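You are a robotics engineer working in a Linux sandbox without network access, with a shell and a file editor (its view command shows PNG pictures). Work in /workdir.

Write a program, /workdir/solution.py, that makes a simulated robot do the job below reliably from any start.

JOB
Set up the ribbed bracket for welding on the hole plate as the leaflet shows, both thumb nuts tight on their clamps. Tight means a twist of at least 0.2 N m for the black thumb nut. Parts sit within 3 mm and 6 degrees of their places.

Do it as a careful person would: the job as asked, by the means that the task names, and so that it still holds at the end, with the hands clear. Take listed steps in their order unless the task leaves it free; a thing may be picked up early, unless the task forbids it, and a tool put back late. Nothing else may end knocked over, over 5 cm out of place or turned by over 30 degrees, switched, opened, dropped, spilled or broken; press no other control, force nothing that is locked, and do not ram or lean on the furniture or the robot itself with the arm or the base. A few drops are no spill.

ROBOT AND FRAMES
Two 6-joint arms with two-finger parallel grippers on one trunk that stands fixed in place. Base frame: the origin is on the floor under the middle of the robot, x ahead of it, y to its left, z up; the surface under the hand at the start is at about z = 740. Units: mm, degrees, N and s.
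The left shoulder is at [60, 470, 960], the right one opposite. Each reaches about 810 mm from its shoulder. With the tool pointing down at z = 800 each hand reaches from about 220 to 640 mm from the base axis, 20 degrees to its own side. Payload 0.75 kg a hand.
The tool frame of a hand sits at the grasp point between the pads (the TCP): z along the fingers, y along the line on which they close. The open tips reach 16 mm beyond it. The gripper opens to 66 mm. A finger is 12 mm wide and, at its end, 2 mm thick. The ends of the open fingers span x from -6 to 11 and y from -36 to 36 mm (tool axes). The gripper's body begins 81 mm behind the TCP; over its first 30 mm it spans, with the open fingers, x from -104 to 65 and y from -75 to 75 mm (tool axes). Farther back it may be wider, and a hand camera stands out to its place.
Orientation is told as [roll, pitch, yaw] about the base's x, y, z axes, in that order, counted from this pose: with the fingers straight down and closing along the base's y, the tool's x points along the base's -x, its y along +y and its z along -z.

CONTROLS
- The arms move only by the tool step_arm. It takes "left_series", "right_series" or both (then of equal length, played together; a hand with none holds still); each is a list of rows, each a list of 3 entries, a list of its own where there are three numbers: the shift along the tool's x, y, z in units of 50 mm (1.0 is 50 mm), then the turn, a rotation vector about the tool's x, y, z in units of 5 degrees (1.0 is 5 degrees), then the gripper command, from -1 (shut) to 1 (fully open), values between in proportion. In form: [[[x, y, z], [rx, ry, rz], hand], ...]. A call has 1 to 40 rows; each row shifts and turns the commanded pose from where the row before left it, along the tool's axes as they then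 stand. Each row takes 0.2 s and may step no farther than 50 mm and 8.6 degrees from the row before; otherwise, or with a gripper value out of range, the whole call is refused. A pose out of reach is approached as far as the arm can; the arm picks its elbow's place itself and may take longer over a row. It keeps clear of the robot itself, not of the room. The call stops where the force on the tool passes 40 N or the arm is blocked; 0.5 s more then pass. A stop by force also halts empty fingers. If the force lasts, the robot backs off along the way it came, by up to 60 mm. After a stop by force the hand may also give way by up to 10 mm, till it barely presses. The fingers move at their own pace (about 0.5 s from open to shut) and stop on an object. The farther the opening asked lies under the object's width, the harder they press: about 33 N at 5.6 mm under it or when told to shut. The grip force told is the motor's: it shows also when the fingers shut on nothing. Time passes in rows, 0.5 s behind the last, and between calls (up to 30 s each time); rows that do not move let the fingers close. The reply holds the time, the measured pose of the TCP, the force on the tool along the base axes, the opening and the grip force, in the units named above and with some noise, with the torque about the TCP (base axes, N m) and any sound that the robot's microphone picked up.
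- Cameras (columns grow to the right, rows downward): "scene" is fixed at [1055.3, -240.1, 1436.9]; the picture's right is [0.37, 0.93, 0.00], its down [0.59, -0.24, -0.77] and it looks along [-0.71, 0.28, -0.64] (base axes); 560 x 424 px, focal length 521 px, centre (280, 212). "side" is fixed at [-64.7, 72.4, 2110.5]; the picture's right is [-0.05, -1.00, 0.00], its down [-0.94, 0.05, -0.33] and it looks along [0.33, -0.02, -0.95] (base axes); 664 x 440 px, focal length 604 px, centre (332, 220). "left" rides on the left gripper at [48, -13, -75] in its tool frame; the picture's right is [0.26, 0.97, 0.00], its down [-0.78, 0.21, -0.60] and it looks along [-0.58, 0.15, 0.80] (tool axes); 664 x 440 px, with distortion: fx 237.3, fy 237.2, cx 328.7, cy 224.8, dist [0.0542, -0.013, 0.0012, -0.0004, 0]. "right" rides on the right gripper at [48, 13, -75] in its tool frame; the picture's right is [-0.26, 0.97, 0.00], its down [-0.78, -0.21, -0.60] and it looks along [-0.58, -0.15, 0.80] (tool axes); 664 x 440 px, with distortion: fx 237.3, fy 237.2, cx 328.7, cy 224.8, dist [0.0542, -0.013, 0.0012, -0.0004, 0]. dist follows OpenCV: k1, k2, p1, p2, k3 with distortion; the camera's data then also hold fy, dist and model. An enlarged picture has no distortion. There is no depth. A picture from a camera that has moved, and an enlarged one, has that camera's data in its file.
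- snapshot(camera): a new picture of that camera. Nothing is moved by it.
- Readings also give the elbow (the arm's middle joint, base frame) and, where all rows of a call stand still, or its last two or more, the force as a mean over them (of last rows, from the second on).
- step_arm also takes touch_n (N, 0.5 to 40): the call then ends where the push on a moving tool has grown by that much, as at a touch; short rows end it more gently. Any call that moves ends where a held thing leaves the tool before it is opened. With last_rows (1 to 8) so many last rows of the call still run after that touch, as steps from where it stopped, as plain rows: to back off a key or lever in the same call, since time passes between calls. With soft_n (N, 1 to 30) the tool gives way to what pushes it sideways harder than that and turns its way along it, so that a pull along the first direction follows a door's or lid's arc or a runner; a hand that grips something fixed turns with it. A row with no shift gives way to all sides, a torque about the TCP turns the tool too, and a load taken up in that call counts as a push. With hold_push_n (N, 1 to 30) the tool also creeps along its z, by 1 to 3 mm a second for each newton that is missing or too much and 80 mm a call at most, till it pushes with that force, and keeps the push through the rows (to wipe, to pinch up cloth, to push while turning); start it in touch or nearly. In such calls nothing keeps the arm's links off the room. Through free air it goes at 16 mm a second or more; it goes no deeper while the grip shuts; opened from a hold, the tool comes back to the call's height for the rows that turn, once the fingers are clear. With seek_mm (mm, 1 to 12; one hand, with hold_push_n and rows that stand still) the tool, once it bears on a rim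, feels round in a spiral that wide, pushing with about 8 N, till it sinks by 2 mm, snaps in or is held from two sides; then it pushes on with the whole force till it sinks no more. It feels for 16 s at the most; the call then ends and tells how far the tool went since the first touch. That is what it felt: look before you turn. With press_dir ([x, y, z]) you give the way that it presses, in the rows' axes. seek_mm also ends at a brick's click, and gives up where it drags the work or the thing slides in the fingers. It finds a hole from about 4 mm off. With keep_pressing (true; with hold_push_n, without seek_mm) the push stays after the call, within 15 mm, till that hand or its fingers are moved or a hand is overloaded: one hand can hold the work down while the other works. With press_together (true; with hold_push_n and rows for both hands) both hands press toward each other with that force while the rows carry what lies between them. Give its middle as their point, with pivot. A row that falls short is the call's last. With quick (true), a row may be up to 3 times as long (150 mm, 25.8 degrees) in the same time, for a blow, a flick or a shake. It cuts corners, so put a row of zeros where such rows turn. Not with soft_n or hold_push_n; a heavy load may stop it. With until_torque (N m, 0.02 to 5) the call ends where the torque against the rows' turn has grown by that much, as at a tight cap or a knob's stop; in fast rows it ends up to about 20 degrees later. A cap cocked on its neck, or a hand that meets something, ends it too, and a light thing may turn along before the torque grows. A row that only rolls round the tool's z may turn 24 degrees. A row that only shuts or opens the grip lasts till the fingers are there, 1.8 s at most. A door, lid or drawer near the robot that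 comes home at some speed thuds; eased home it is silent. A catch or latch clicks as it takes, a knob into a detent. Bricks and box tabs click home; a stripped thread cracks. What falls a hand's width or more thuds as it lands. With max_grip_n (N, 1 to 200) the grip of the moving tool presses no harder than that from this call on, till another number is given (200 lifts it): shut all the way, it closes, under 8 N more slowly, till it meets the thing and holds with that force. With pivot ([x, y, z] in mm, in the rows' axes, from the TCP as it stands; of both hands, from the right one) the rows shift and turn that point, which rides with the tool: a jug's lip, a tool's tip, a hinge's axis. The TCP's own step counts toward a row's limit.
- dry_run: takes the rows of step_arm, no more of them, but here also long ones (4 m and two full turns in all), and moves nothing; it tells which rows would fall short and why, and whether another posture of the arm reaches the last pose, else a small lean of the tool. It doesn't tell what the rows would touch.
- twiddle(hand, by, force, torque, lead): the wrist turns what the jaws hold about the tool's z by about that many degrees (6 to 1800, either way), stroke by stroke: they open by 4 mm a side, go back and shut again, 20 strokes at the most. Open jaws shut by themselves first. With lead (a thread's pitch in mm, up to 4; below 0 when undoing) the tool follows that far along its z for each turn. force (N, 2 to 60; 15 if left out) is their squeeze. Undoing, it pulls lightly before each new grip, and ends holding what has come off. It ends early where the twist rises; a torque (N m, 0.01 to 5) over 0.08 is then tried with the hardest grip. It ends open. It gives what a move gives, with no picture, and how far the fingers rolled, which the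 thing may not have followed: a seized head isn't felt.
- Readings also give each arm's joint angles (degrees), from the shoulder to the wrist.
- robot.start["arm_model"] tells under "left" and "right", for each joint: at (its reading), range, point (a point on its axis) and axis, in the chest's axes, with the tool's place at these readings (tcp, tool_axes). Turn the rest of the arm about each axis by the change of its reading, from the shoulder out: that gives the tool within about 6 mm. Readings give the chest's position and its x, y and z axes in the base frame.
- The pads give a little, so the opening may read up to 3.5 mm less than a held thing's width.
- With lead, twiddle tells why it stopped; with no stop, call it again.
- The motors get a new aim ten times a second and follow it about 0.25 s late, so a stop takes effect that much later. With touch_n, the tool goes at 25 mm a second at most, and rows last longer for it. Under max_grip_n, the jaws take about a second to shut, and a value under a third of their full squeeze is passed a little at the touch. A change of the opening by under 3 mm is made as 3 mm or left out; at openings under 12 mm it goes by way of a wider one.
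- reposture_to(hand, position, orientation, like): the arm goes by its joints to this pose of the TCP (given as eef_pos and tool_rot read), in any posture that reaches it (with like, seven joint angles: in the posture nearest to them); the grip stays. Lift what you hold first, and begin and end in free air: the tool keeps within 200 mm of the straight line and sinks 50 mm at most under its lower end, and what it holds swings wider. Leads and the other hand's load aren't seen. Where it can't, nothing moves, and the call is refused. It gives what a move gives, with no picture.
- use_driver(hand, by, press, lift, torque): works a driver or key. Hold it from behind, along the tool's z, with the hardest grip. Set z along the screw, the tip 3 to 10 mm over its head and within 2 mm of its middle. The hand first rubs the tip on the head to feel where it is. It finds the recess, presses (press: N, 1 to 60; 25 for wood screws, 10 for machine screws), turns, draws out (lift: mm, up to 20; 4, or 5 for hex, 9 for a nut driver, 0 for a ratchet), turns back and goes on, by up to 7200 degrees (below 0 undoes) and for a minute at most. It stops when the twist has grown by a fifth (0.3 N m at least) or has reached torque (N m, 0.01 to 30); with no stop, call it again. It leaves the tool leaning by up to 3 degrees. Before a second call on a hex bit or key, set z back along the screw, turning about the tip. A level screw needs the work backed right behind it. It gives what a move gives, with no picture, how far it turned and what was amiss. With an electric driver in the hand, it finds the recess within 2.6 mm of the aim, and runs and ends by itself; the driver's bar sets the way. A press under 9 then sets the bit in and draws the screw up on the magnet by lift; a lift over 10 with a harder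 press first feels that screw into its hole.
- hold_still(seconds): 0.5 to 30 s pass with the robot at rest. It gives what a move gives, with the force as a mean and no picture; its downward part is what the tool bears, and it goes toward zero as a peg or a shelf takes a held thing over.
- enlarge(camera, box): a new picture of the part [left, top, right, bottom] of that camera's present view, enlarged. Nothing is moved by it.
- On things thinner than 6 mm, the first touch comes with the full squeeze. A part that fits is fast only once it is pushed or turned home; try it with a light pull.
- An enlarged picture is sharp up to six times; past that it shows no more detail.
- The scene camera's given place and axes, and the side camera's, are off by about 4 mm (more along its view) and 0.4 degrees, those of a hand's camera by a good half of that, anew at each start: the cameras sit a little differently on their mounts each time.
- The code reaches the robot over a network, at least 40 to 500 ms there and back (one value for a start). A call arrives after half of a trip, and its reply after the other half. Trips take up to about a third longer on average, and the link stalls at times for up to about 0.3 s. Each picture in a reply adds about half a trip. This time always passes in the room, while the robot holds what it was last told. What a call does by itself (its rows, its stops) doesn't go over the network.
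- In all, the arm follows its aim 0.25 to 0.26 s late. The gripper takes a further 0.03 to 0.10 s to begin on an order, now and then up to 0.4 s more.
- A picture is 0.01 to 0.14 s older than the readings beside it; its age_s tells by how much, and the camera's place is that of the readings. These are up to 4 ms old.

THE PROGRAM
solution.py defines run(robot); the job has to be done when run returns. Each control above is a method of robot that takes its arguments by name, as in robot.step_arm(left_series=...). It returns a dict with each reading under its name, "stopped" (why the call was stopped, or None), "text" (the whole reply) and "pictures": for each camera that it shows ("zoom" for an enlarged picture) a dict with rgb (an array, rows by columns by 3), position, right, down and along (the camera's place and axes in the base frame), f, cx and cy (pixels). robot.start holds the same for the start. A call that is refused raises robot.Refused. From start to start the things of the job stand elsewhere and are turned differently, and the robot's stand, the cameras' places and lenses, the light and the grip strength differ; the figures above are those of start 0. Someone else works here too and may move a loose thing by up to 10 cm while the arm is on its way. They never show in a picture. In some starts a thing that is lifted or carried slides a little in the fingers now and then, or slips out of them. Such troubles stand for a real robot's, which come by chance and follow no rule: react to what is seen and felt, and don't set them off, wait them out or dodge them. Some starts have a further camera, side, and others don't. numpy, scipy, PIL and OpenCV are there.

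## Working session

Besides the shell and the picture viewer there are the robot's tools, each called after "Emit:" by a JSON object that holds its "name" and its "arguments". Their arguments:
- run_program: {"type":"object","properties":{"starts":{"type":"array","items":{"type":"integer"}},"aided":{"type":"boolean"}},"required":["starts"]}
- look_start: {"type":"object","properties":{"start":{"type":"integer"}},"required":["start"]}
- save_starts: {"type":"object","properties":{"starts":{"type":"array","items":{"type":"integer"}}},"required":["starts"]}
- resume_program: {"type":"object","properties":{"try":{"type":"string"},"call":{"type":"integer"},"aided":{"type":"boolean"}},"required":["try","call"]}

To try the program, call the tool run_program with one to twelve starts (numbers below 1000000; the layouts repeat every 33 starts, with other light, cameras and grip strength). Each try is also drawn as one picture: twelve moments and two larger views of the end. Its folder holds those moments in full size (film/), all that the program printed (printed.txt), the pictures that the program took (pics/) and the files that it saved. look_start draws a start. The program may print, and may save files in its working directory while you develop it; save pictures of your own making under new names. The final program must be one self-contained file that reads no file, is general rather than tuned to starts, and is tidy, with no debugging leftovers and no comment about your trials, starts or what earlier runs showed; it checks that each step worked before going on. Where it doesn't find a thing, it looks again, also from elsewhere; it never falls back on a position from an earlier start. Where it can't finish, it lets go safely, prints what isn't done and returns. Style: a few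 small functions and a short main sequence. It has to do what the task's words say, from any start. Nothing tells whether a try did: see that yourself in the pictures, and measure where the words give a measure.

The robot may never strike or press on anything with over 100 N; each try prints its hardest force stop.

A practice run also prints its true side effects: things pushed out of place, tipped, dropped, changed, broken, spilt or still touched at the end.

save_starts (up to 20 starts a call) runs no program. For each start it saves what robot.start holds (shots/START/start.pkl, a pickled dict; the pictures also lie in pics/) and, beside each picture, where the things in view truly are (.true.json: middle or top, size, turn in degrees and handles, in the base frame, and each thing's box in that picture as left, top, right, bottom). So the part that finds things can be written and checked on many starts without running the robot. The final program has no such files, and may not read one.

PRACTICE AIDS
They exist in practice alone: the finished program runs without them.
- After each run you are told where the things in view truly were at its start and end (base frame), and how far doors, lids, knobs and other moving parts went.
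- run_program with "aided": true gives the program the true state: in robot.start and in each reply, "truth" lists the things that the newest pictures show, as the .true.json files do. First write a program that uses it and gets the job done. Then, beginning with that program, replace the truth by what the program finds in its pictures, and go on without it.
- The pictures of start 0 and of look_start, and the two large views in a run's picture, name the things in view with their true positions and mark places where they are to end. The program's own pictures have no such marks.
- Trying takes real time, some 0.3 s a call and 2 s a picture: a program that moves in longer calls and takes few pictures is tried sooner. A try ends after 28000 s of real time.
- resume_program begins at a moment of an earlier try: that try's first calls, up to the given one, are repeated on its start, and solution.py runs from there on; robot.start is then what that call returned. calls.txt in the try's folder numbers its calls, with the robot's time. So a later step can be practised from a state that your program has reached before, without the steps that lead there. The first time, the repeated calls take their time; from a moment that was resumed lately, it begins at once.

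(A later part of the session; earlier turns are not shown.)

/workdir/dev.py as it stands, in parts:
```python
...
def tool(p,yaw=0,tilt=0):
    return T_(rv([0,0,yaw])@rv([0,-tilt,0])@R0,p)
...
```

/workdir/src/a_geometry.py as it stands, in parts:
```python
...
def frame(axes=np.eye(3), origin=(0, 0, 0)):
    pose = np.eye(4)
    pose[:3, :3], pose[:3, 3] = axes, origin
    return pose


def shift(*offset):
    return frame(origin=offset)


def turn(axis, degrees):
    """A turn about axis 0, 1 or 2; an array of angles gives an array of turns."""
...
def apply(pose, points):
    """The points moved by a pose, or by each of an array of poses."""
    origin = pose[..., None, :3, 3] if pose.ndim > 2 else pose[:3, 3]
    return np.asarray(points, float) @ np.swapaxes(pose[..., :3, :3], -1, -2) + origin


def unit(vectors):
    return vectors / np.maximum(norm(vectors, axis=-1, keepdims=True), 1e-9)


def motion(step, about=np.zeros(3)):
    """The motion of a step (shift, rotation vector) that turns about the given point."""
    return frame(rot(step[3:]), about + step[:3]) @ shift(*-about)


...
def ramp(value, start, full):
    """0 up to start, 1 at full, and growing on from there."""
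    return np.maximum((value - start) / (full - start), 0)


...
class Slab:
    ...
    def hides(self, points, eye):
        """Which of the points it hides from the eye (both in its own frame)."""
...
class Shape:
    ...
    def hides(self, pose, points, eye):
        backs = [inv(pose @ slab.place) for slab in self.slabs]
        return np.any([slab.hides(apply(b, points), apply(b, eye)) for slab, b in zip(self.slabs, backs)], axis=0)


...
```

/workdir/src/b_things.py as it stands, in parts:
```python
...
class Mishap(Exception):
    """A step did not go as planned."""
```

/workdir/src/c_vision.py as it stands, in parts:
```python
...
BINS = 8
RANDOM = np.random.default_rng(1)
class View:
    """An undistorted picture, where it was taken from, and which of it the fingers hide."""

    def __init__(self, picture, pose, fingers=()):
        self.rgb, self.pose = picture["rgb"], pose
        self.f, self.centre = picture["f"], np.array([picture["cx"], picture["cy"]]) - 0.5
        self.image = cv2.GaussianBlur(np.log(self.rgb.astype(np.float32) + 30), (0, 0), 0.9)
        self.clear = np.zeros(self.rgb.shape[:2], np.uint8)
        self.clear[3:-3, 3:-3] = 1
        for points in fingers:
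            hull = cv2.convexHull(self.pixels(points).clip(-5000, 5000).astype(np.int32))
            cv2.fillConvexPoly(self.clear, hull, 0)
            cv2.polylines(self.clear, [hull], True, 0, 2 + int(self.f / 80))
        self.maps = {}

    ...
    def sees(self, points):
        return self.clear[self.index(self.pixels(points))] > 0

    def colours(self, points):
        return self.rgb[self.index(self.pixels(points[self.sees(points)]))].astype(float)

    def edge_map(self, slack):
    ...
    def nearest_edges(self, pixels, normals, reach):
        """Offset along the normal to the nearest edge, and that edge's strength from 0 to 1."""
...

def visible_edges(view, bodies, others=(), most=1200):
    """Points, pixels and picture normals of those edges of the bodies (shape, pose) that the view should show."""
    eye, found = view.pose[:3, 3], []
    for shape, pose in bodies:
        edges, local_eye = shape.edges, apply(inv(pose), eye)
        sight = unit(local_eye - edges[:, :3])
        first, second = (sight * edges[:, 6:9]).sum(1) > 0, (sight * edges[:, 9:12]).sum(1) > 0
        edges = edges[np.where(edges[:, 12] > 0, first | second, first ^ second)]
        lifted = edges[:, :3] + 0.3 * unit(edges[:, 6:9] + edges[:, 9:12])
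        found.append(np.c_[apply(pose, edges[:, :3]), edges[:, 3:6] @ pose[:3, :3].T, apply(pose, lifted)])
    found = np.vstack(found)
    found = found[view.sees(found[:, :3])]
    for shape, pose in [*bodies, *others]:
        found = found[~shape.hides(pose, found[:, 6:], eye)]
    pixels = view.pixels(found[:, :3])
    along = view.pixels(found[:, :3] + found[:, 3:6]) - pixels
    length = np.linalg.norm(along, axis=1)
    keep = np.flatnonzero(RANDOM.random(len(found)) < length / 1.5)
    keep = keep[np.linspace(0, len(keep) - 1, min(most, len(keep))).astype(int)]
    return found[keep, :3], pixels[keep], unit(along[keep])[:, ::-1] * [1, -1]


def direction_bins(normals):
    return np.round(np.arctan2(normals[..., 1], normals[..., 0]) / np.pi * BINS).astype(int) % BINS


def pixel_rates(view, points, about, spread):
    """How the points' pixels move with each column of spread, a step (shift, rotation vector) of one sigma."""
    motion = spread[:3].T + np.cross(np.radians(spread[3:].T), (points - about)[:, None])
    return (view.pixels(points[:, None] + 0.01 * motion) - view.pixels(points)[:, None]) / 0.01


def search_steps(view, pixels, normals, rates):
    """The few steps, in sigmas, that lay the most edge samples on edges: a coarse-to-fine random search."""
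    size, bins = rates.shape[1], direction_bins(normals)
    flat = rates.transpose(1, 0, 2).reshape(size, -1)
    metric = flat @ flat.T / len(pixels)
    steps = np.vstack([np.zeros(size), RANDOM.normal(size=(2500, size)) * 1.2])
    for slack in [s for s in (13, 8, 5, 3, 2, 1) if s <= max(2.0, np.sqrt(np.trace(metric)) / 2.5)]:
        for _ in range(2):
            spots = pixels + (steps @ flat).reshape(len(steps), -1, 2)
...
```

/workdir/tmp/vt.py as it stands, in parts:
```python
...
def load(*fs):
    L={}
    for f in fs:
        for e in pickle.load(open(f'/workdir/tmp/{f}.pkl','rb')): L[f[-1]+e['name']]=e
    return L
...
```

View /workdir/tmp/a.png

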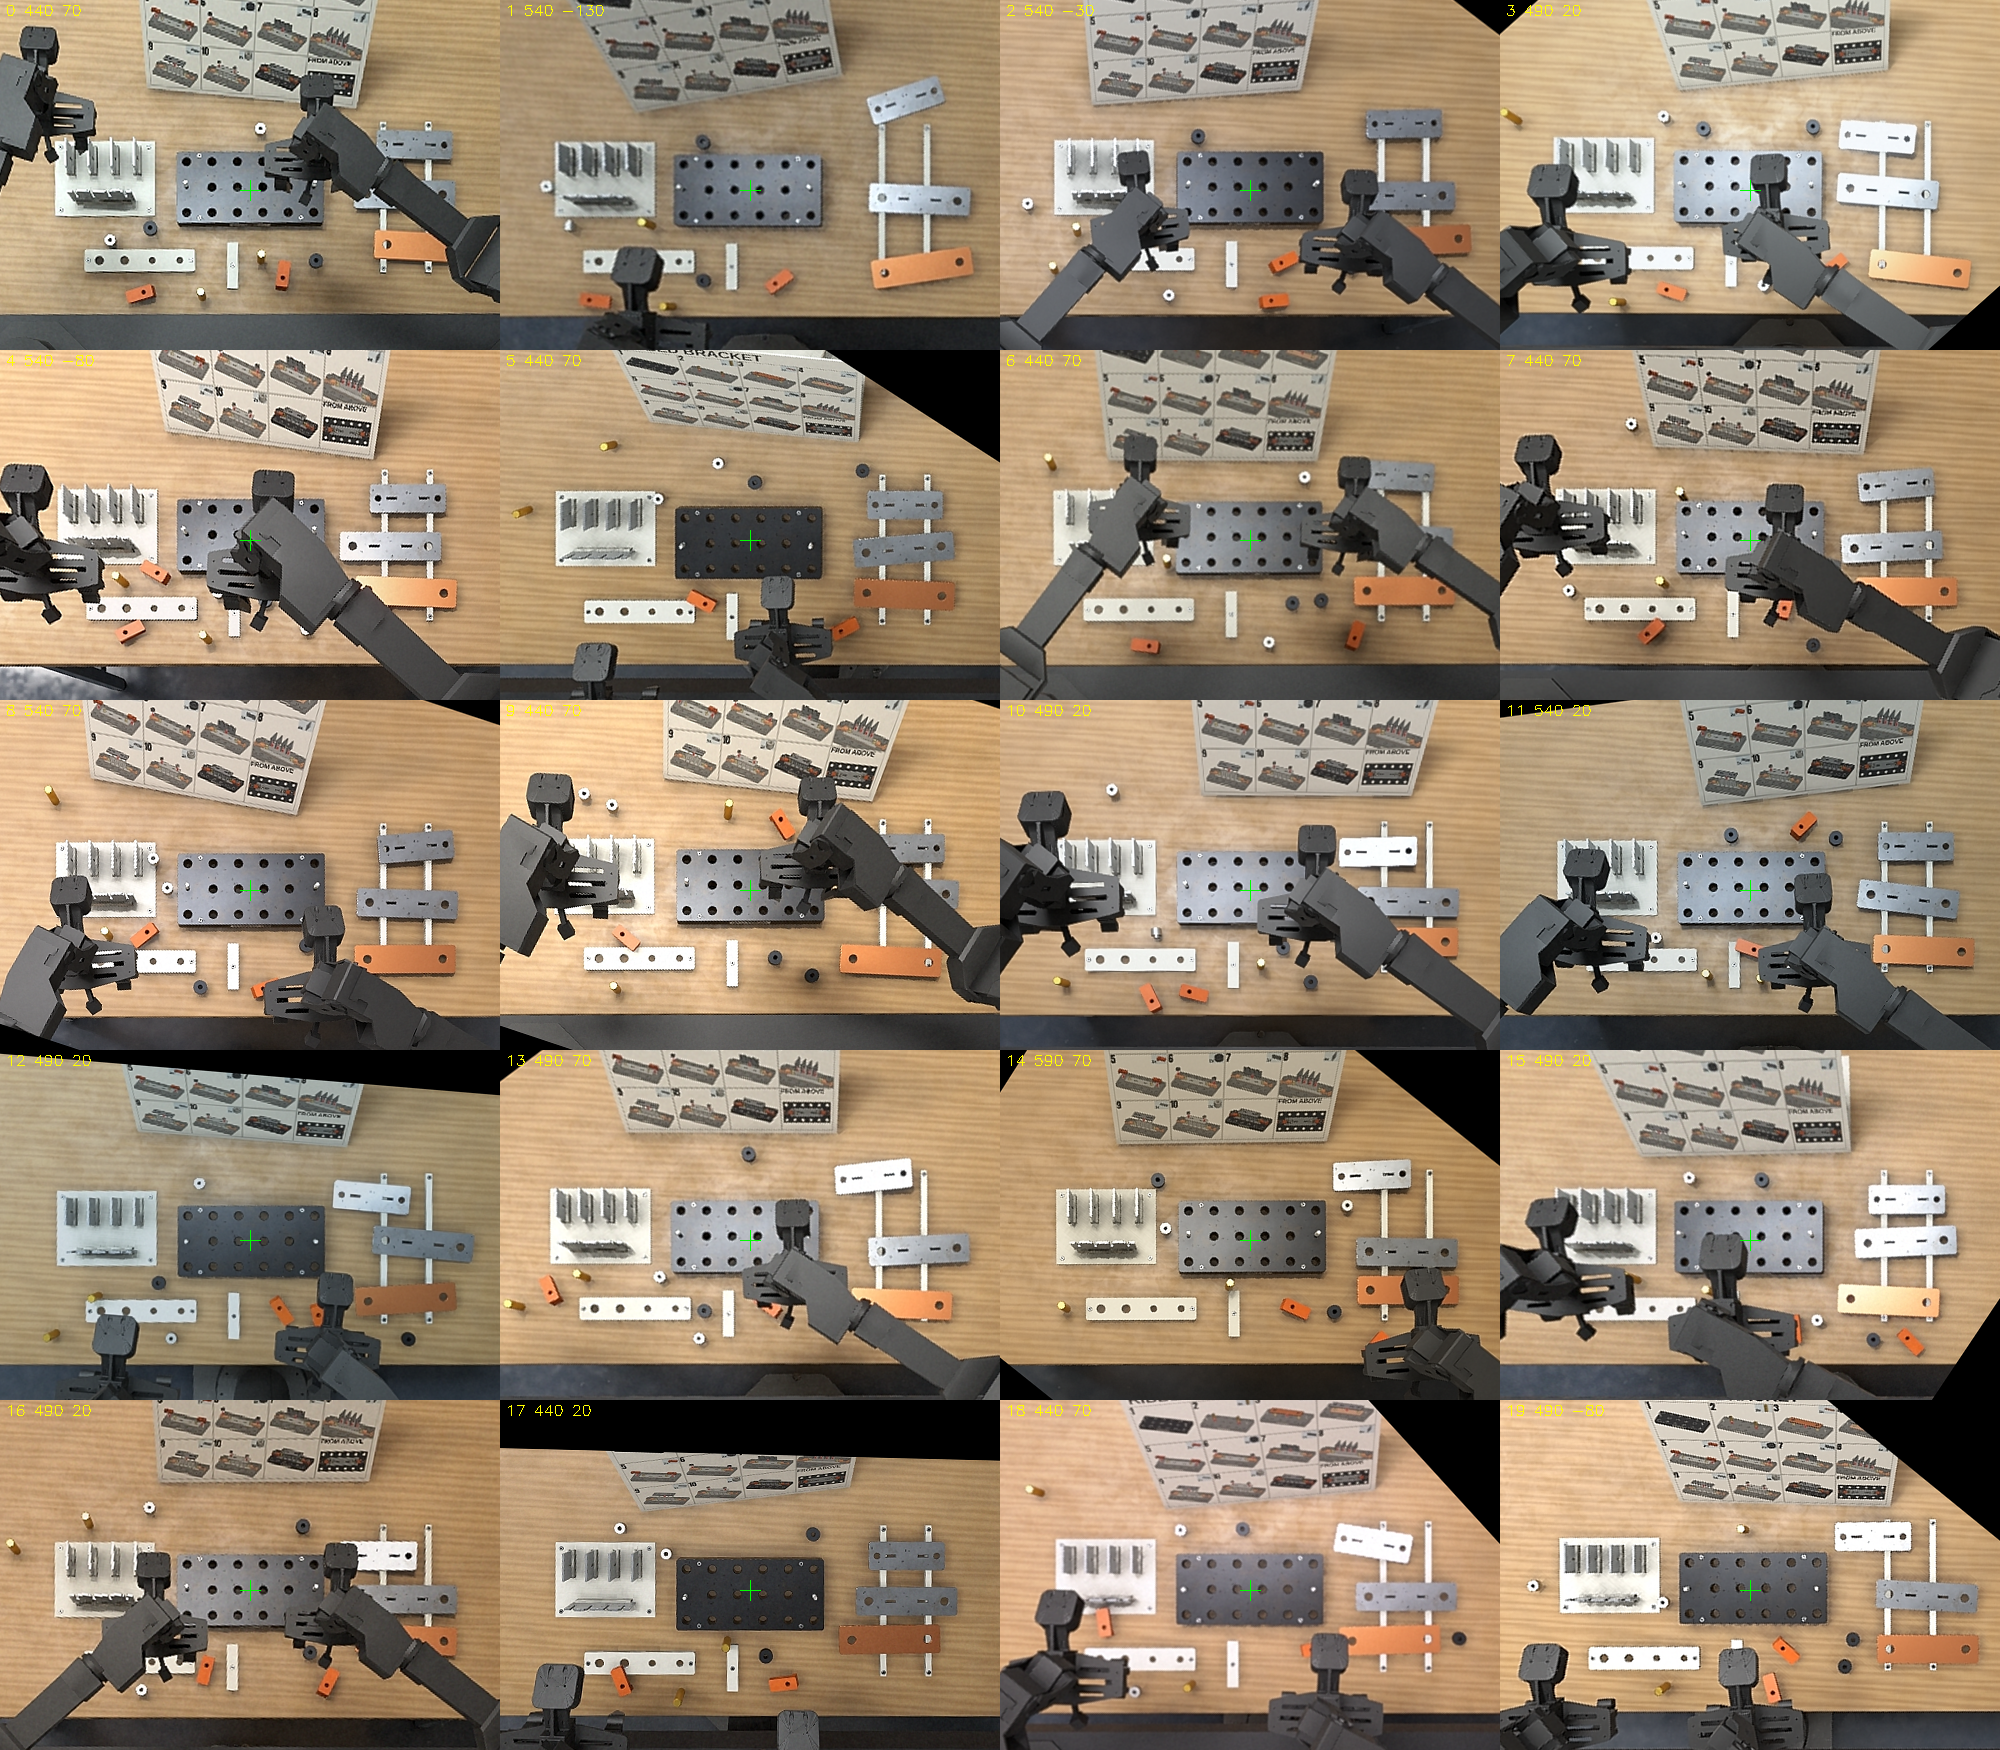

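```bash
cd /workdir; df -h /workdir | tail -1; du -sh runs shots tmp; python3 - <<'E'
import pickle
d=pickle.load(open('shots/0/start.pkl','rb'))
print(d.keys())
for h in('left','right'):
    for j in d['arm_model'][h]['joints'] if 'joints' in d['arm_model'][h] else [d['arm_model'][h]]: print(h,j)
print({k:(v if k!='rgb' else v.shape) for k,v in d['pictures']['left'].items()})
for s in range(20):
    d=pickle.load(open(f'shots/{s}/start.pkl','rb')); print(s,list(d['pictures']),d['pictures']['scene']['rgb'].shape,d['pictures']['left']['rgb'].shape,round(d['pictures']['left']['f']),d['pictures']['scene']['position'],d['left_eef_pos'],d['right_eef_pos'])
E
ls runs/015_start0/pics | head; cat runs/015_start0/calls.txt | head -5
```

```text
/dev/vda        252G  2.1G   80G   3% /
222M	runs
193M	shots
267M	tmp
dict_keys(['stopped', 'text', 't', 'left_eef_pos', 'left_tool_rot', 'left_contact_force', 'left_torque', 'left_gripper_width', 'left_finger_force', 'left_joint angles', 'left_elbow', 'right_eef_pos', 'right_tool_rot', 'right_contact_force', 'right_torque', 'right_gripper_width', 'right_finger_force', 'right_joint angles', 'right_elbow', 'chest position', 'chest axes', 'pictures', 'arm_model'])
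left {'at': [15.82, 0.46, 0.0, 93.92, -0.03, 86.54, 15.73], 'range': [[-175.0, 175.0], [-104.0, 70.0], [0.0, 0.0], [2.0, 178.0], [-175.0, 175.0], [-105.0, 126.0], [-175.0, 175.0]], 'point': [[60.0, 470.0, -48.0], [60.0, 470.0, 0.0], [60.0, 470.0, 0.0], [119.6, 453.1, 299.5], [311.5, 398.7, 284.3], [407.4, 371.6, 276.6], [405.8, 372.1, 171.9]], 'axis': [[0.0, 0.0, -1.0], [0.2727, 0.9621, 0.0], [0.0, 0.0, 0.0], [0.2727, 0.9621, 0.0], [-0.9593, 0.2719, 0.0763], [0.2727, 0.9621, 0.0006], [0.0152, -0.0049, 0.9999]], 'slides': [False, False, False, False, False, False, False], 'tcp': [404.4, 372.5, 76.9], 'tool_axes': [[-0.9999, 0.0009, 0.0144], [0.001, 1.0, 0.0049], [-0.0144, 0.0049, -0.9999]]}
right {'at': [56.55, 39.68, 0.0, 39.63, 0.07, 101.75, 56.15], 'range': [[-175.0, 175.0], [-104.0, 70.0], [0.0, 0.0], [2.0, 178.0], [-175.0, 175.0], [-105.0, 126.0], [-175.0, 175.0]], 'point': [[60.0, -470.0, -48.1], [60.0, -470.0, 0.0], [60.0, -470.0, 0.0], [190.8, -271.9, 192.8], [299.2, -107.9, 229.9], [353.3, -25.9, 248.5], [352.1, -27.5, 143.7]], 'axis': [[0.0, 0.0, 1.0], [-0.8344, 0.5511, 0.0], [0.0, 0.0, 0.0], [-0.8344, 0.5511, 0.0], [0.5416, 0.8199, 0.1854], [-0.8345, 0.551, 0.0012], [-0.0113, -0.0148, -0.9998]], 'slides': [False, False, False, False, False, False, False], 'tcp': [351.1, -28.9, 48.7], 'tool_axes': [[-0.9999, -0.0064, 0.0106], [-0.0065, 0.9999, -0.0147], [-0.0105, -0.0148, -0.9998]]}
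{'position': array([ 357.3,  358.7, 1112.3]), 'right': array([-0.2547,  0.967 ,  0.0072]), 'down': array([0.7846, 0.2024, 0.586 ]), 'along': array([ 0.5652,  0.155 , -0.8103]), 'f': 237.3, 'cx': 328.7, 'cy': 224.8, 'fy': 237.2, 'dist': array([ 0.0542, -0.013 ,  0.0012, -0.0004,  0.    ]), 'model': 'radial', 'age_s': 0.054, 'rgb': (440, 664, 3)}
0 ['scene', 'right', 'left', 'side'] (424, 560, 3) (440, 664, 3) 237 [1055.3 -240.1 1436.9] [404.5, 372.6, 1036.9] [351.2, -29.1, 1008.5]
1 ['scene', 'right', 'left', 'side'] (424, 560, 3) (440, 664, 3) 237 [  246.2 -1288.8  1564.2] [360.5, 211.1, 1052.1] [262.7, -119.8, 1092.8]
2 ['scene', 'right', 'left', 'side'] (424, 560, 3) (440, 664, 3) 237 [ 311.4 -816.  1479.3] [369.6, 193.9, 992.9] [331.9, -118.3, 1024.1]
3 ['scene', 'right', 'left', 'side'] (424, 560, 3) (440, 664, 3) 237 [ 881.7 -367.1 1672.2] [302.8, 183.6, 1085.1] [343.1, -76.1, 990.2]
4 ['scene', 'right', 'left', 'side'] (424, 560, 3) (440, 664, 3) 237 [ 960.6 -476.7 1560.1] [327.6, 131.2, 1058.3] [317.3, -155.6, 1075.3]
5 ['scene', 'right', 'left', 'side'] (424, 560, 3) (440, 664, 3) 237 [  35.  1076.5 1665.4] [301.1, 186.1, 1099.3] [349.4, -42.8, 969.0]
6 ['scene', 'right', 'left', 'side'] (424, 560, 3) (440, 664, 3) 237 [ 693.  -661.1 1421.9] [354.0, 265.2, 1041.6] [346.8, -59.9, 969.3]
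7 ['scene', 'right', 'left', 'side'] (424, 560, 3) (440, 664, 3) 237 [ 817.1  650.9 1505.3] [361.9, 311.5, 1020.2] [288.4, 4.8, 1033.2]
8 ['scene', 'right', 'left', 'side'] (424, 560, 3) (440, 664, 3) 237 [ 212.3  796.6 1979.2] [328.9, 323.6, 1021.8] [288.3, 3.4, 1039.0]
9 ['scene', 'right', 'left', 'side'] (424, 560, 3) (440, 664, 3) 237 [ 267.5  827.3 1428.7] [290.3, 347.7, 1090.5] [352.3, 12.9, 968.4]
10 ['scene', 'right', 'left', 'side'] (424, 560, 3) (440, 664, 3) 237 [ 246.4  653.7 1512.9] [344.9, 236.9, 1096.7] [345.7, -68.5, 1005.5]
11 ['scene', 'right', 'left', 'side'] (424, 560, 3) (440, 664, 3) 237 [ 288.  -977.4 1733.9] [361.3, 208.7, 1028.9] [341.0, -88.0, 1009.3]
12 ['scene', 'right', 'left', 'side'] (424, 560, 3) (440, 664, 3) 237 [ 258.7  773.4 1436.8] [303.6, 181.6, 1077.7] [339.4, -93.8, 970.2]
13 ['scene', 'right', 'left', 'side'] (424, 560, 3) (440, 664, 3) 237 [ 204.8  872.3 1427.5] [391.7, 410.5, 1086.8] [349.2, -45.6, 969.0]
14 ['scene', 'right', 'left', 'side'] (424, 560, 3) (440, 664, 3) 237 [ 245.9  817.6 1739.9] [288.7, 751.2, 1034.1] [329.9, -125.1, 1054.7]
15 ['scene', 'right', 'left', 'side'] (424, 560, 3) (440, 664, 3) 237 [ 892.8 -251.4 1630.5] [320.2, 148.0, 1025.1] [276.4, -82.1, 1067.1]
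16 ['scene', 'right', 'left', 'side'] (424, 560, 3) (440, 664, 3) 237 [ 296.3 -732.8 1459.7] [307.7, 173.9, 1069.3] [341.2, -87.8, 1029.1]
17 ['scene', 'right', 'left', 'side'] (424, 560, 3) (440, 664, 3) 237 [ 217.9 -643.5 1525.3] [344.6, 236.0, 1066.0] [285.8, -38.7, 1052.6]
18 ['scene', 'right', 'left', 'side'] (424, 560, 3) (440, 664, 3) 237 [ 180.9 -676.4 1581.9] [329.9, 256.6, 1081.6] [279.2, -70.6, 1054.0]
19 ['scene', 'right', 'left', 'side'] (424, 560, 3) (440, 664, 3) 237 [   64.  -1134.5  1602.9] [328.4, 128.9, 1028.8] [326.8, -132.9, 1025.8]
000_left.json
000_left.png
000_right.json
000_right.png
000_scene.json
000_scene.png
000_side.json
000_side.png
004_zoom.json
004_zoom.png
1 2.5 s step_arm
2 3.5 s reposture_to
3 4.4 s step_arm
4 4.7 s enlarge
5 5.8 s step_arm
```

```bash
cd /workdir; python3 - <<'E'
s=open('src/c_vision.py').read()
head=s[:s.index('def visible_edges')]
head=head.replace('''    """An undistorted picture, where it was taken from, and which of it the fingers hide."""

    def __init__(self, picture, pose, fingers=()):''','''    """An undistorted picture, where it was taken from, and which of it the robot's blocks (sets of corners) hide."""

    def __init__(self, picture, pose, blocks=()):''').replace('''        for points in fingers:
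            hull = cv2.convexHull(self.pixels(points).clip(-5000, 5000).astype(np.int32))
''','''        for corners in blocks:
            if apply(inv(pose), corners)[:, 2].min() < 5:
                continue
            hull = cv2.convexHull(self.pixels(corners).astype(np.int32))
''').replace('''        return self.rgb[self.index(self.pixels(points[self.sees(points)]))].astype(float)
''','''        return np.exp(self.image[self.index(self.pixels(points))]) - 29

    def scale(self, point):
        """Pixels to the mm."""
        return self.f / norm(point - self.pose[:3, 3])
''')
tail='''def visible_edges(view, bodies, others=(), most=1200):
    """Points, pixels and picture normals of those edges of the bodies (shape, pose) that the view should show."""
    eye, found = view.pose[:3, 3], []
    for shape, pose in bodies:
        edges, local_eye = shape.edges, apply(inv(pose), eye)
        sight = local_eye - edges[:, :3]
        first, second = (sight * edges[:, 6:9]).sum(1) > 0, (sight * edges[:, 9:12]).sum(1) > 0
        edges = edges[np.where(edges[:, 12] > 0, first | second, first ^ second)]
        lifted = edges[:, :3] + 0.3 * unit(edges[:, 6:9] + edges[:, 9:12])
        found.append(np.c_[apply(pose, edges[:, :3]), edges[:, 3:6] @ pose[:3, :3].T, apply(pose, lifted)])
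    found = np.vstack(found)
    pixels = view.pixels(found[:, :3])
    along = view.pixels(found[:, :3] + found[:, 3:6]) - pixels
    length = norm(along, axis=1)
    keep = np.flatnonzero((view.clear[view.index(pixels)] > 0) & (RANDOM.random(len(found)) < length / min(1.5, np.median(length))))
    keep = thinned(keep, 2 * most)
    for shape, pose in [*bodies, *others]:
        keep = keep[~shape.hides(pose, found[keep, 6:], eye)]
    keep = thinned(keep, most)
    return found[keep, :3], pixels[keep], unit(along[keep])[:, ::-1] * [1, -1]


def thinned(items, most):
    return items[np.linspace(0, len(items) - 1, min(most, len(items))).astype(int)]


def direction_bins(normals):
    return np.round(np.arctan2(normals[..., 1], normals[..., 0]) / np.pi * BINS).astype(int) % BINS


def pixel_rates(view, points, about, spread):
    """How the points' pixels move with each column of spread, a step (shift, rotation vector) of one sigma."""
    moves = spread[:3].T + np.cross(np.radians(spread[3:].T), (points - about)[:, None])
    return (view.pixels(points[:, None] + 0.01 * moves) - view.pixels(points)[:, None]) / 0.01


def search_steps(view, pixels, normals, rates):
    """The few steps, in sigmas, that lay the most edge samples on edges: a coarse-to-fine random search."""
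    size, bins = rates.shape[1], direction_bins(normals)
    flat = rates.transpose(1, 0, 2).reshape(size, -1).astype(np.float32)
    metric = flat @ flat.T / len(pixels)
    width = np.sqrt(np.trace(metric))
    steps = np.vstack([np.zeros(size), RANDOM.normal(size=(int(np.clip(6 * width ** 2, 200, 2500)), size)) * 1.2])
    for slack in [s for s in (13, 8, 5, 3, 2, 1) if s <= max(2.0, width / 2.5)]:
        for _ in range(2):
            spots = pixels.astype(np.float32) + (steps.astype(np.float32) @ flat).reshape(len(steps), -1, 2)
            scores = view.edge_map(slack)[(bins, *view.index(spots))].mean(1) - 0.004 * (steps ** 2).sum(1)
            best = distinct(steps[np.argsort(-scores)[:250]], metric, slack, 8)
            jitter = np.linalg.cholesky(inv(metric * size / slack ** 2 + 2 * np.eye(size)))
            steps = np.vstack([best, *(b + RANDOM.normal(size=(70, size)) @ jitter.T for b in best)])
    return best[:3]


def distinct(steps, metric, apart, count):
    kept = []
    while len(steps) and len(kept) < count:
        kept.append(steps[0])
        away = steps - steps[0]
        steps = steps[((away @ metric) * away).sum(1) > apart ** 2]
    return np.array(kept)


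class Fit:
    """A step in sigmas of a spread, the weight (inverse covariance) that backs it, and the share of edges confirmed."""

    def __init__(self, about, spread, step=np.zeros(6), weight=np.eye(6), score=0.0, count=0):
        self.about, self.spread, self.step, self.weight, self.score, self.count = about, spread, step, weight, score, count
        self.motion = motion(spread @ step, about)


def settle_fit(view, bodies, others, about, spread, step):
    """Least squares on the nearest edges, from the given step in sigmas."""
    for reach in (3.0, 2.0):
        moved = motion(spread @ step, about)
        points, _, normals = visible_edges(view, [(shape, moved @ pose) for shape, pose in bodies], others)
        if len(points) < 12:
            return Fit(about, spread)
        points = apply(inv(moved), points)
        for _ in range(3):
            now = apply(motion(spread @ step, about), points)
            offsets, strength = view.nearest_edges(view.pixels(now), normals, reach)
            rates = (pixel_rates(view, now, about + spread[:3] @ step, spread) * normals[:, None]).sum(2)
            trust = strength / (1 + (offsets / (0.35 * reach)) ** 2) ** 2 * min(1, 300 / len(points))
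            weight = (rates.T * trust) @ rates + np.eye(6)
            step = step + np.linalg.solve(weight, (rates.T * trust) @ offsets - step)
    return Fit(about, spread, step, weight, np.mean(strength * np.exp(-offsets ** 2)) - 0.002 * step @ step, len(points))


def fit(view, bodies, about, spread, others=()):
    """Move the bodies as one, within the doubt given as spread about a point, till their edges lie on the picture's."""
    points, pixels, normals = visible_edges(view, bodies, others, most=200)
    if len(points) < 12:
        return Fit(about, spread)
    steps = search_steps(view, pixels, normals, pixel_rates(view, points, about, spread))
    return max((settle_fit(view, bodies, others, about, spread, step) for step in steps), key=lambda f: f.score)


def fused(fits):
    """What fits of the same thing in different views tell together."""
    weight = sum(f.weight - np.eye(6) for f in fits) + np.eye(6)
    step = np.linalg.solve(weight, sum(f.weight @ f.step for f in fits))
    return Fit(fits[0].about, fits[0].spread, step, weight, np.mean([f.score for f in fits]), sum(f.count for f in fits))


def sweep(view, shape, attitudes, spots, cell):
    """Lay the shape in each attitude on each of the spots, a cell apart; the best (score, pose) of each neighbourhood."""
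    tiles = spots[:, :2] // (30 + shape.radius) @ [1000, 1]
    found = []
    for tile in np.unique(tiles):
        near = spots[tiles == tile]
        centre = near.mean(0)
        edge_map = view.edge_map(min((2, 3, 5, 8, 13), key=lambda s: abs(s - 0.7 * cell * view.scale(centre))))
        options = []
        for attitude in attitudes:
            points, _, normals = visible_edges(view, [(shape, shift(*centre) @ attitude)], most=80)
            if len(points) >= 12:
                bins, index = direction_bins(normals), view.index(view.pixels(points + (near - centre)[:, None]))
                scores = (edge_map[(bins, *index)] - 0.4 * edge_map[(bins - BINS // 2, *index)]).mean(1)
                options.append((scores.max(), shift(*near[scores.argmax()]) @ attitude))
        found += sorted(options, key=lambda option: -option[0])[:2]
    return sorted(found, key=lambda option: -option[0])


def grid(low, high, cell, z=0.0):
    x, y = np.meshgrid(*(np.arange(a, b, cell) for a, b in zip(low, high)))
    return np.c_[x.ravel(), y.ravel(), np.full(x.size, z)]


def camera_pose(picture):
    return frame(Rotation.from_matrix(np.c_[picture["right"], picture["down"], picture["along"]]).as_matrix(), picture["position"])


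def picture_of(robot, camera, pose, points):
    """An enlarged picture that takes in the points, from the camera that stands at the pose."""
    lens, local = robot.start["pictures"][camera], apply(inv(pose), points)
    size = np.array(lens["rgb"].shape[1::-1])
    pixels = (local[:, :2] / np.maximum(local[:, 2:], 1.0) * lens["f"] * 1.02 + [lens["cx"], lens["cy"]]).clip(0, size)
    half = size / 2 * np.clip(((np.ptp(pixels, axis=0) + 16) / size).max(), 1 / 6, 1)
    centre = np.clip((pixels.min(0) + pixels.max(0)) / 2, half, size - half)
    return robot.enlarge(camera=camera, box=[round(v) for v in (*(centre - half), *(centre + half))])["pictures"]["zoom"]
'''
open('src/c_vision.py','w').write(head+tail)
E
cat > src/d_arm.py <<'E'


# ---------------------------------------------------------------- the arms

UPPER_ARM, FOREARM = 305.8, 300.0
AXES, LINKS = (2, 1, 1, 0, 1, 0), (0, 0, UPPER_ARM, FOREARM, 0, 0)
HAND = frame([[0, 0, 1], [0, 1, 0], [-1, 0, 0]], (199.8, 0, 0))
JOINT_LOW, JOINT_HIGH = np.array([-110, -150, 19, -135, 11, -166]), np.array([110, -13, 152, 135, 119, 166])
JOINT_EASE = np.array([10, 8, 24, 50, 22, 30])
PARKED = np.array([0.0, -100, 105, 0, 85, 0])
MASSES = [(1, 200, 0.8), (2, 170, 0.7), (5, 80, 0.8)]  # link, mm along it, kg
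BALLS = np.array([(1, x, 0, 0, 55) for x in range(60, 310, 60)] + [(2, x, 0, 0, 42) for x in range(50, 301, 50)]
                 + [(6, 0, 0, -2, 37), (6, 0, 0, -150, 48), (6, -75, 0, -112, 46)]
                 + [(6, 0, y, z, 42) for y in (-36, 36) for z in (-48, -90)])  # link, place on it, radius
SAG = np.array([0, 0.15, 0.135, 0, 0, 0])  # degrees per N m of the arm's own weight
GIVE = np.array([1.3, 0.28, 0.25, 0.73, 1.55, 5.5])  # degrees per N m of load
FRICTION = np.array([0.12, 0.66, 0.32, 0.17, 0.2, 0.05])  # degrees by which a joint trails
FLEX = np.array([0, 0.1, 0.1, 0, 0, 0])  # degrees per N m that the readings do not show
MODEL_DOUBT = np.r_[6, 6, 8, 0.6, 0.6, 0.6, [2.0] * 6, 0, 0.05, 0.08, 0.15, 0.15, 0, 2, 2, 2, 0.4, 0.4, 0.4]
LOCAL_DOUBT = np.r_[[0.4] * 3, [0.12] * 3]


def chain(q):
    """The frames of the six joints and of the tool, from the shoulder."""
    frames = [SAME]
    for axis, link, degrees in zip(AXES, LINKS, np.moveaxis(q, -1, 0)):
        frames.append(frames[-1] @ shift(link, 0, 0) @ turn(axis, degrees))
    return np.stack([*frames[1:], frames[-1] @ HAND], -3)


def joints_for(tool):
    """The inverse of chain; out of reach the elbow comes out straight."""
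    wrist = tool @ inv(HAND)
    x, y, z = np.moveaxis(wrist[..., :3, 3], -1, 0)
    reach = np.sqrt(x * x + y * y + z * z).clip(10, UPPER_ARM + FOREARM - 0.01)
    lift = np.arctan2(z, np.hypot(x, y)) + np.arccos((UPPER_ARM ** 2 + reach ** 2 - FOREARM ** 2) / (2 * UPPER_ARM * reach))
    bend = np.arccos((reach ** 2 - UPPER_ARM ** 2 - FOREARM ** 2) / (2 * UPPER_ARM * FOREARM))
    waist = np.arctan2(y, x)
    m = turn(1, np.degrees(lift - bend)) @ turn(2, -np.degrees(waist)) @ wrist
    return np.degrees(np.stack([waist, -lift, bend, np.arctan2(m[..., 1, 0], -m[..., 2, 0]),
                                np.arccos(m[..., 0, 0].clip(-1, 1)), np.arctan2(m[..., 0, 1], m[..., 0, 2])], -1))


def torques(q, load):
    """Gravity's torques on the joints in N m: of the arm's own weight, and of a load in kg at the tool."""
    frames = chain(q)
    levers = np.stack([np.cross(UP, frames[..., k, :3, axis]) for k, axis in enumerate(AXES)], -2) * -0.00981

    def weight_at(link, along):
        point = frames[..., link, :3, 3] + along * frames[..., link, :3, 0]
        return ((point[..., None, :] - frames[..., :6, :3, 3]) * levers).sum(-1) * (np.arange(6) <= link)
    return -sum(kg * weight_at(link, along) for link, along, kg in MASSES), -load * weight_at(6, 0)


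def strain(q):
    """How awkward a posture is: 0 at ease, endless beyond the joints' useful range."""
    room = np.minimum(q - JOINT_LOW, JOINT_HIGH - q)
    return np.where((room < 0).any(-1), np.inf, 3 * (ramp(-room, -JOINT_EASE, 0) ** 2).sum(-1))


def eased(count):
    return (1 - np.cos(np.pi * np.arange(1, count + 1) / count)) / 2


def between(start, end, shares):
    step = gap(start, end)
    return np.array([frame(rot(share * step[3:]) @ start[:3, :3], start[:3, 3] + share * step[:3]) for share in shares])


class Arm:
    """One arm: a model of where its tool truly is, and a controller that allows for its sag and friction."""

    def __init__(self, robot, name):
        self.robot, self.name, self.side = robot, name, 1 if name == "left" else -1
        self.shoulder = shift(60, 470 * self.side, 960)
        self.base = self.command = self.told_mount = self.mount = self.part = self.hold = None
        self.errors, self.covariance = np.zeros(30), np.diag(np.r_[MODEL_DOUBT, LOCAL_DOUBT] ** 2)
        self.trim, self.friction = np.zeros(6), FRICTION.copy()
        self.opening, self.load = OPEN, 0.0
        self.read(robot.start)
        self.checked_at = self.q

    def read(self, reply):
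        axes = Rotation.from_euler("xyz", reply[self.name + "_tool_rot"], degrees=True).as_matrix()
        self.reading = frame(axes, reply[self.name + "_eef_pos"]) @ DOWN
        self.q = joints_for(inv(self.shoulder) @ self.reading)
        self.width, self.force = reply[self.name + "_gripper_width"], np.array(reply[self.name + "_contact_force"])
        self.twist = reply[self.name + "_torque"][2]

    def bends(self, q, errors):
        return errors[6:12] + (FLEX + errors[12:18]) * sum(torques(q, self.load))

    def frames(self, q, errors=None):
        """Where the joints and the tool truly are at these readings."""
        errors = self.errors if errors is None else errors
        frames = motion(errors[:6]) @ self.base @ self.shoulder @ chain(q + self.bends(q, errors))
        frames[..., 6, :, :] = frames[..., 6, :, :] @ motion(errors[18:24] + errors[24:])
        return frames

    @property
    def pose(self):
        return self.frames(self.q)[6]

    def solve(self, tool):
        """The readings at which the tool truly has this pose."""
        errors = self.errors
        true = joints_for(inv(motion(errors[:6]) @ self.base @ self.shoulder) @ tool @ inv(motion(errors[18:24] + errors[24:])))
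        q = true - self.bends(true - errors[6:12], errors)
        return np.where(true[..., 2:3] < 5, true, q)

    def balls(self, q):
        """Centres of balls that cover the arm."""
        frames = self.frames(q)[..., BALLS[:, 0], :3, :]
        return (frames @ np.c_[BALLS[:, 1:4], np.ones(len(BALLS))][..., None])[..., 0]

    def blocks(self):
        """Sets of corners that cover the gripper and the forearm."""
        pose, cube = self.pose, 36 * np.array(list(itertools.product((-1, 1), repeat=3)))
        return ([apply(pose, corners + [0, side * self.width / 2, 0]) for corners, side in BLOCKS]
                + [centre + cube for centre in self.balls(self.q)[:11]])

    def picture(self, points):
        """A picture of the points; the camera's place in it is the freshest reading there is."""
        picture = picture_of(self.robot, self.name, self.pose @ self.mount, points)
        self.q = joints_for(inv(self.shoulder) @ camera_pose(picture) @ inv(self.told_mount))
        return picture

    def sighting(self, errors, camera):
        """The step by which the world would seem moved, seen from the camera's pose, if the model had these errors."""
        return gap(SAME, camera @ inv(self.frames(self.q, errors)[6] @ self.mount))

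    def sighting_rates(self, errors, camera):
        here = self.sighting(errors, camera)
        return np.array([self.sighting(errors + nudge, camera) - here for nudge in np.eye(30) * 0.01]).T / 0.01

    def register(self, view, bodies, others=(), least=0.4):
        """Fit the known bodies in the view; if they are there, correct the view's pose and the arm's model."""
        fade = np.r_[np.ones(24), [np.exp(-norm(self.q - self.checked_at) / 25)] * 6]
        start, covariance = self.errors * fade, self.covariance * np.outer(fade, fade)
        covariance[24:, 24:] += np.diag(LOCAL_DOUBT ** 2 * (1.1 - fade[24:] ** 2))
        rates = self.sighting_rates(start, view.pose)
        spread = 1.5 * np.linalg.cholesky(rates @ covariance @ rates.T)
        found = fit(view, bodies, np.zeros(3), spread, others)
        note("register", self.name, found, view, bodies, others)  #D
        if found.score < least or found.count < 60:
            return False
        errors, noise = start, spread @ inv(found.weight) @ spread.T
        for _ in range(3):
            rates = self.sighting_rates(errors, view.pose)
            gain = covariance @ rates.T @ inv(rates @ covariance @ rates.T + noise)
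            errors = start + gain @ (spread @ found.step - self.sighting(errors, view.pose) + rates @ (errors - start))
        self.errors, self.covariance, self.checked_at = errors, covariance - gain @ rates @ covariance, self.q
        view.pose = inv(found.motion) @ view.pose
        return True

    def synchronise(self):
        """Make the commanded pose known, by ordering the one that the arm is in. Only for free air."""
        self.command = self.shoulder @ chain(self.neutral(self.q))[6]
        angles = Rotation.from_matrix((self.command @ DOWN)[:3, :3]).as_euler("xyz", degrees=True)
        like = np.insert(self.q * [-self.side, 1, 1, -self.side, 1, -self.side] + [0, 78.8, 11.2, 0, 0, 0], 2, 0)
        self.read(self.robot.reposture_to(hand=self.name, position=self.command[:3, 3].tolist(), orientation=angles.tolist(),
                                          like=like.tolist()))

    def neutral(self, q, press=0.0):
        """The order that balances the arm at q, pressing down with so many newtons."""
        own, load = torques(q, self.load - press / 9.81)
        return q - SAG * own - GIVE * load + self.trim

    def order(self, aims, **options):
        """Send the arm through these joint orders, a row each."""
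        rows, grip = [], float(2 * self.opening / OPEN - 1)
        for aim in self.shoulder @ chain(np.array(aims))[:, 6]:
            step = gap(SAME, inv(self.command) @ aim)
            for pose in between(self.command, aim, np.linspace(0, 1, int(max(norm(step[:3]) / 49, norm(step[3:]) / 8.5)) + 2)[1:]):
                step, self.command = gap(SAME, inv(self.command) @ pose), pose
                rows.append([(step[:3] / 50).tolist(), (step[3:] / 5).tolist(), grip])
        for first in range(0, len(rows), 40):
            reply = self.robot.step_arm(**{self.name + "_series": rows[first:first + 40]}, **options)
            self.read(reply)
            if reply["stopped"]:
                self.command = self.reading
                raise Mishap(f"the {self.name} arm stopped: {reply['stopped']}")

    def follow(self, path, free=True):
        """Lead the joints along a path, then ease off to the balance; in free air, learn from where they land."""
        ways = np.tanh(np.diff(path, axis=0, prepend=[self.q]) / 0.02)
        ways[-1] = np.tanh((path[-1] - (path[-4] if len(path) > 3 else self.q)) / 0.02)
        aims = self.neutral(path) + self.friction * ways
        before = self.q  #D
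        self.order([*aims, aims[-1], aims[-1], self.neutral(path[-1])])
        miss = (path[-1] - self.q).clip(-0.5, 0.5)
        trace(self, before, path, ways[-1], aims[-1], free)  #D
        if free:
            self.trim += 0.4 * miss * abs(ways[-1])
            self.friction = (self.friction + 0.15 * miss * ways[-1]).clip(0.5 * FRICTION, 1.8 * FRICTION)

    def line(self, start, end, pace=30.0):
        """The joints' path for a straight move of the tool, at most pace mm to the row."""
        step = gap(start, end)
        return self.solve(between(start, end, eased(int(1.5 * max(norm(step[:3]) / pace, norm(step[3:]) / 6)) + 1)))

    def move(self, tool, pace=30.0, free=True):
        path = self.line(self.pose, tool, pace)
        if strain(path[-1]) == np.inf and not (abs(path - path.clip(JOINT_LOW, JOINT_HIGH)) < 6).all():
            raise Mishap(f"the {self.name} arm cannot reach there")
        self.follow(path, free)

    def settle(self, tool, within, point=np.zeros(3), tries=8, free=True):
        """Nudge the tool till its point is that near its place, sideways; small turns are let be. Tells the miss."""
        for attempt in range(tries + 1):
            pose = self.pose
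            miss, twist = apply(tool, point) - apply(pose, point), gap(pose, tool)[3:]
            off = max(norm(miss[:2]), abs(miss[2]) / 2, norm(twist) / 1.5)
            if off < within or attempt == tries:
                note("settle", self.name, attempt, miss, twist)  #D
                return off
            self.move(motion(np.r_[miss, twist * min(1, ramp(norm(twist), 0.2, 0.7))], apply(pose, point)) @ pose, 8, free)

    def grip(self, opening, **options):
        self.opening = opening
        for _ in range(2):
            before = self.width
            reply = self.robot.step_arm(**{self.name + "_series": [[[0, 0, 0], [0, 0, 0], float(2 * opening / OPEN - 1)]]}, **options)
            self.read(reply)
            if abs(self.width - before) > 1 or abs(self.width - opening) < 4:
                break
E
python3 - <<'E'
import sys; sys.path.insert(0,'/workdir')
for f in 'a_geometry b_things c_vision d_arm'.split(): exec(open(f'/workdir/src/{f}.py').read())
q=np.array([[-30,-50,60,10,70,20.],[20,-80,100,-40,50,-100]])
print(joints_for(chain(q)[:,6])); print(torques(q,1.0)); print(torques(q[0],0.4)); print(strain(q)); print(chain(PARKED)[6].round(1))
E
```

```text
[[ -30.  -50.   60.   10.   70.   20.]
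 [  20.  -80.  100.  -40.   50. -100.]]
(array([[-0.00000000e+00, -7.48023112e+00, -3.57886579e+00,
         1.00891943e-01, -1.05810543e-01,  1.80411242e-17],
       [-0.00000000e+00, -4.61656710e+00, -3.56261869e+00,
        -2.90506772e-01, -1.26011041e-01, -2.22044605e-17]]), array([[-0.00000000e+00, -5.17180246e+00, -3.24350520e+00,
         3.14972035e-01, -3.30327287e-01,  1.04083409e-17],
       [-0.00000000e+00, -4.07695907e+00, -3.55603225e+00,
        -9.06925830e-01, -3.93390718e-01,  5.55111512e-17]]))
(array([-0.00000000e+00, -7.48023112e+00, -3.57886579e+00,  1.00891943e-01,
       -1.05810543e-01,  1.80411242e-17]), array([-0.00000000e+00, -2.06872098e+00, -1.29740208e+00,  1.25988814e-01,
       -1.32130915e-01,  4.16333634e-18]))
[0. 0.]
[[ -1.    0.   -0.  245.8]
 [  0.    1.    0.    0. ]
 [  0.    0.   -1.   75.2]
 [  0.    0.    0.    1. ]]
```

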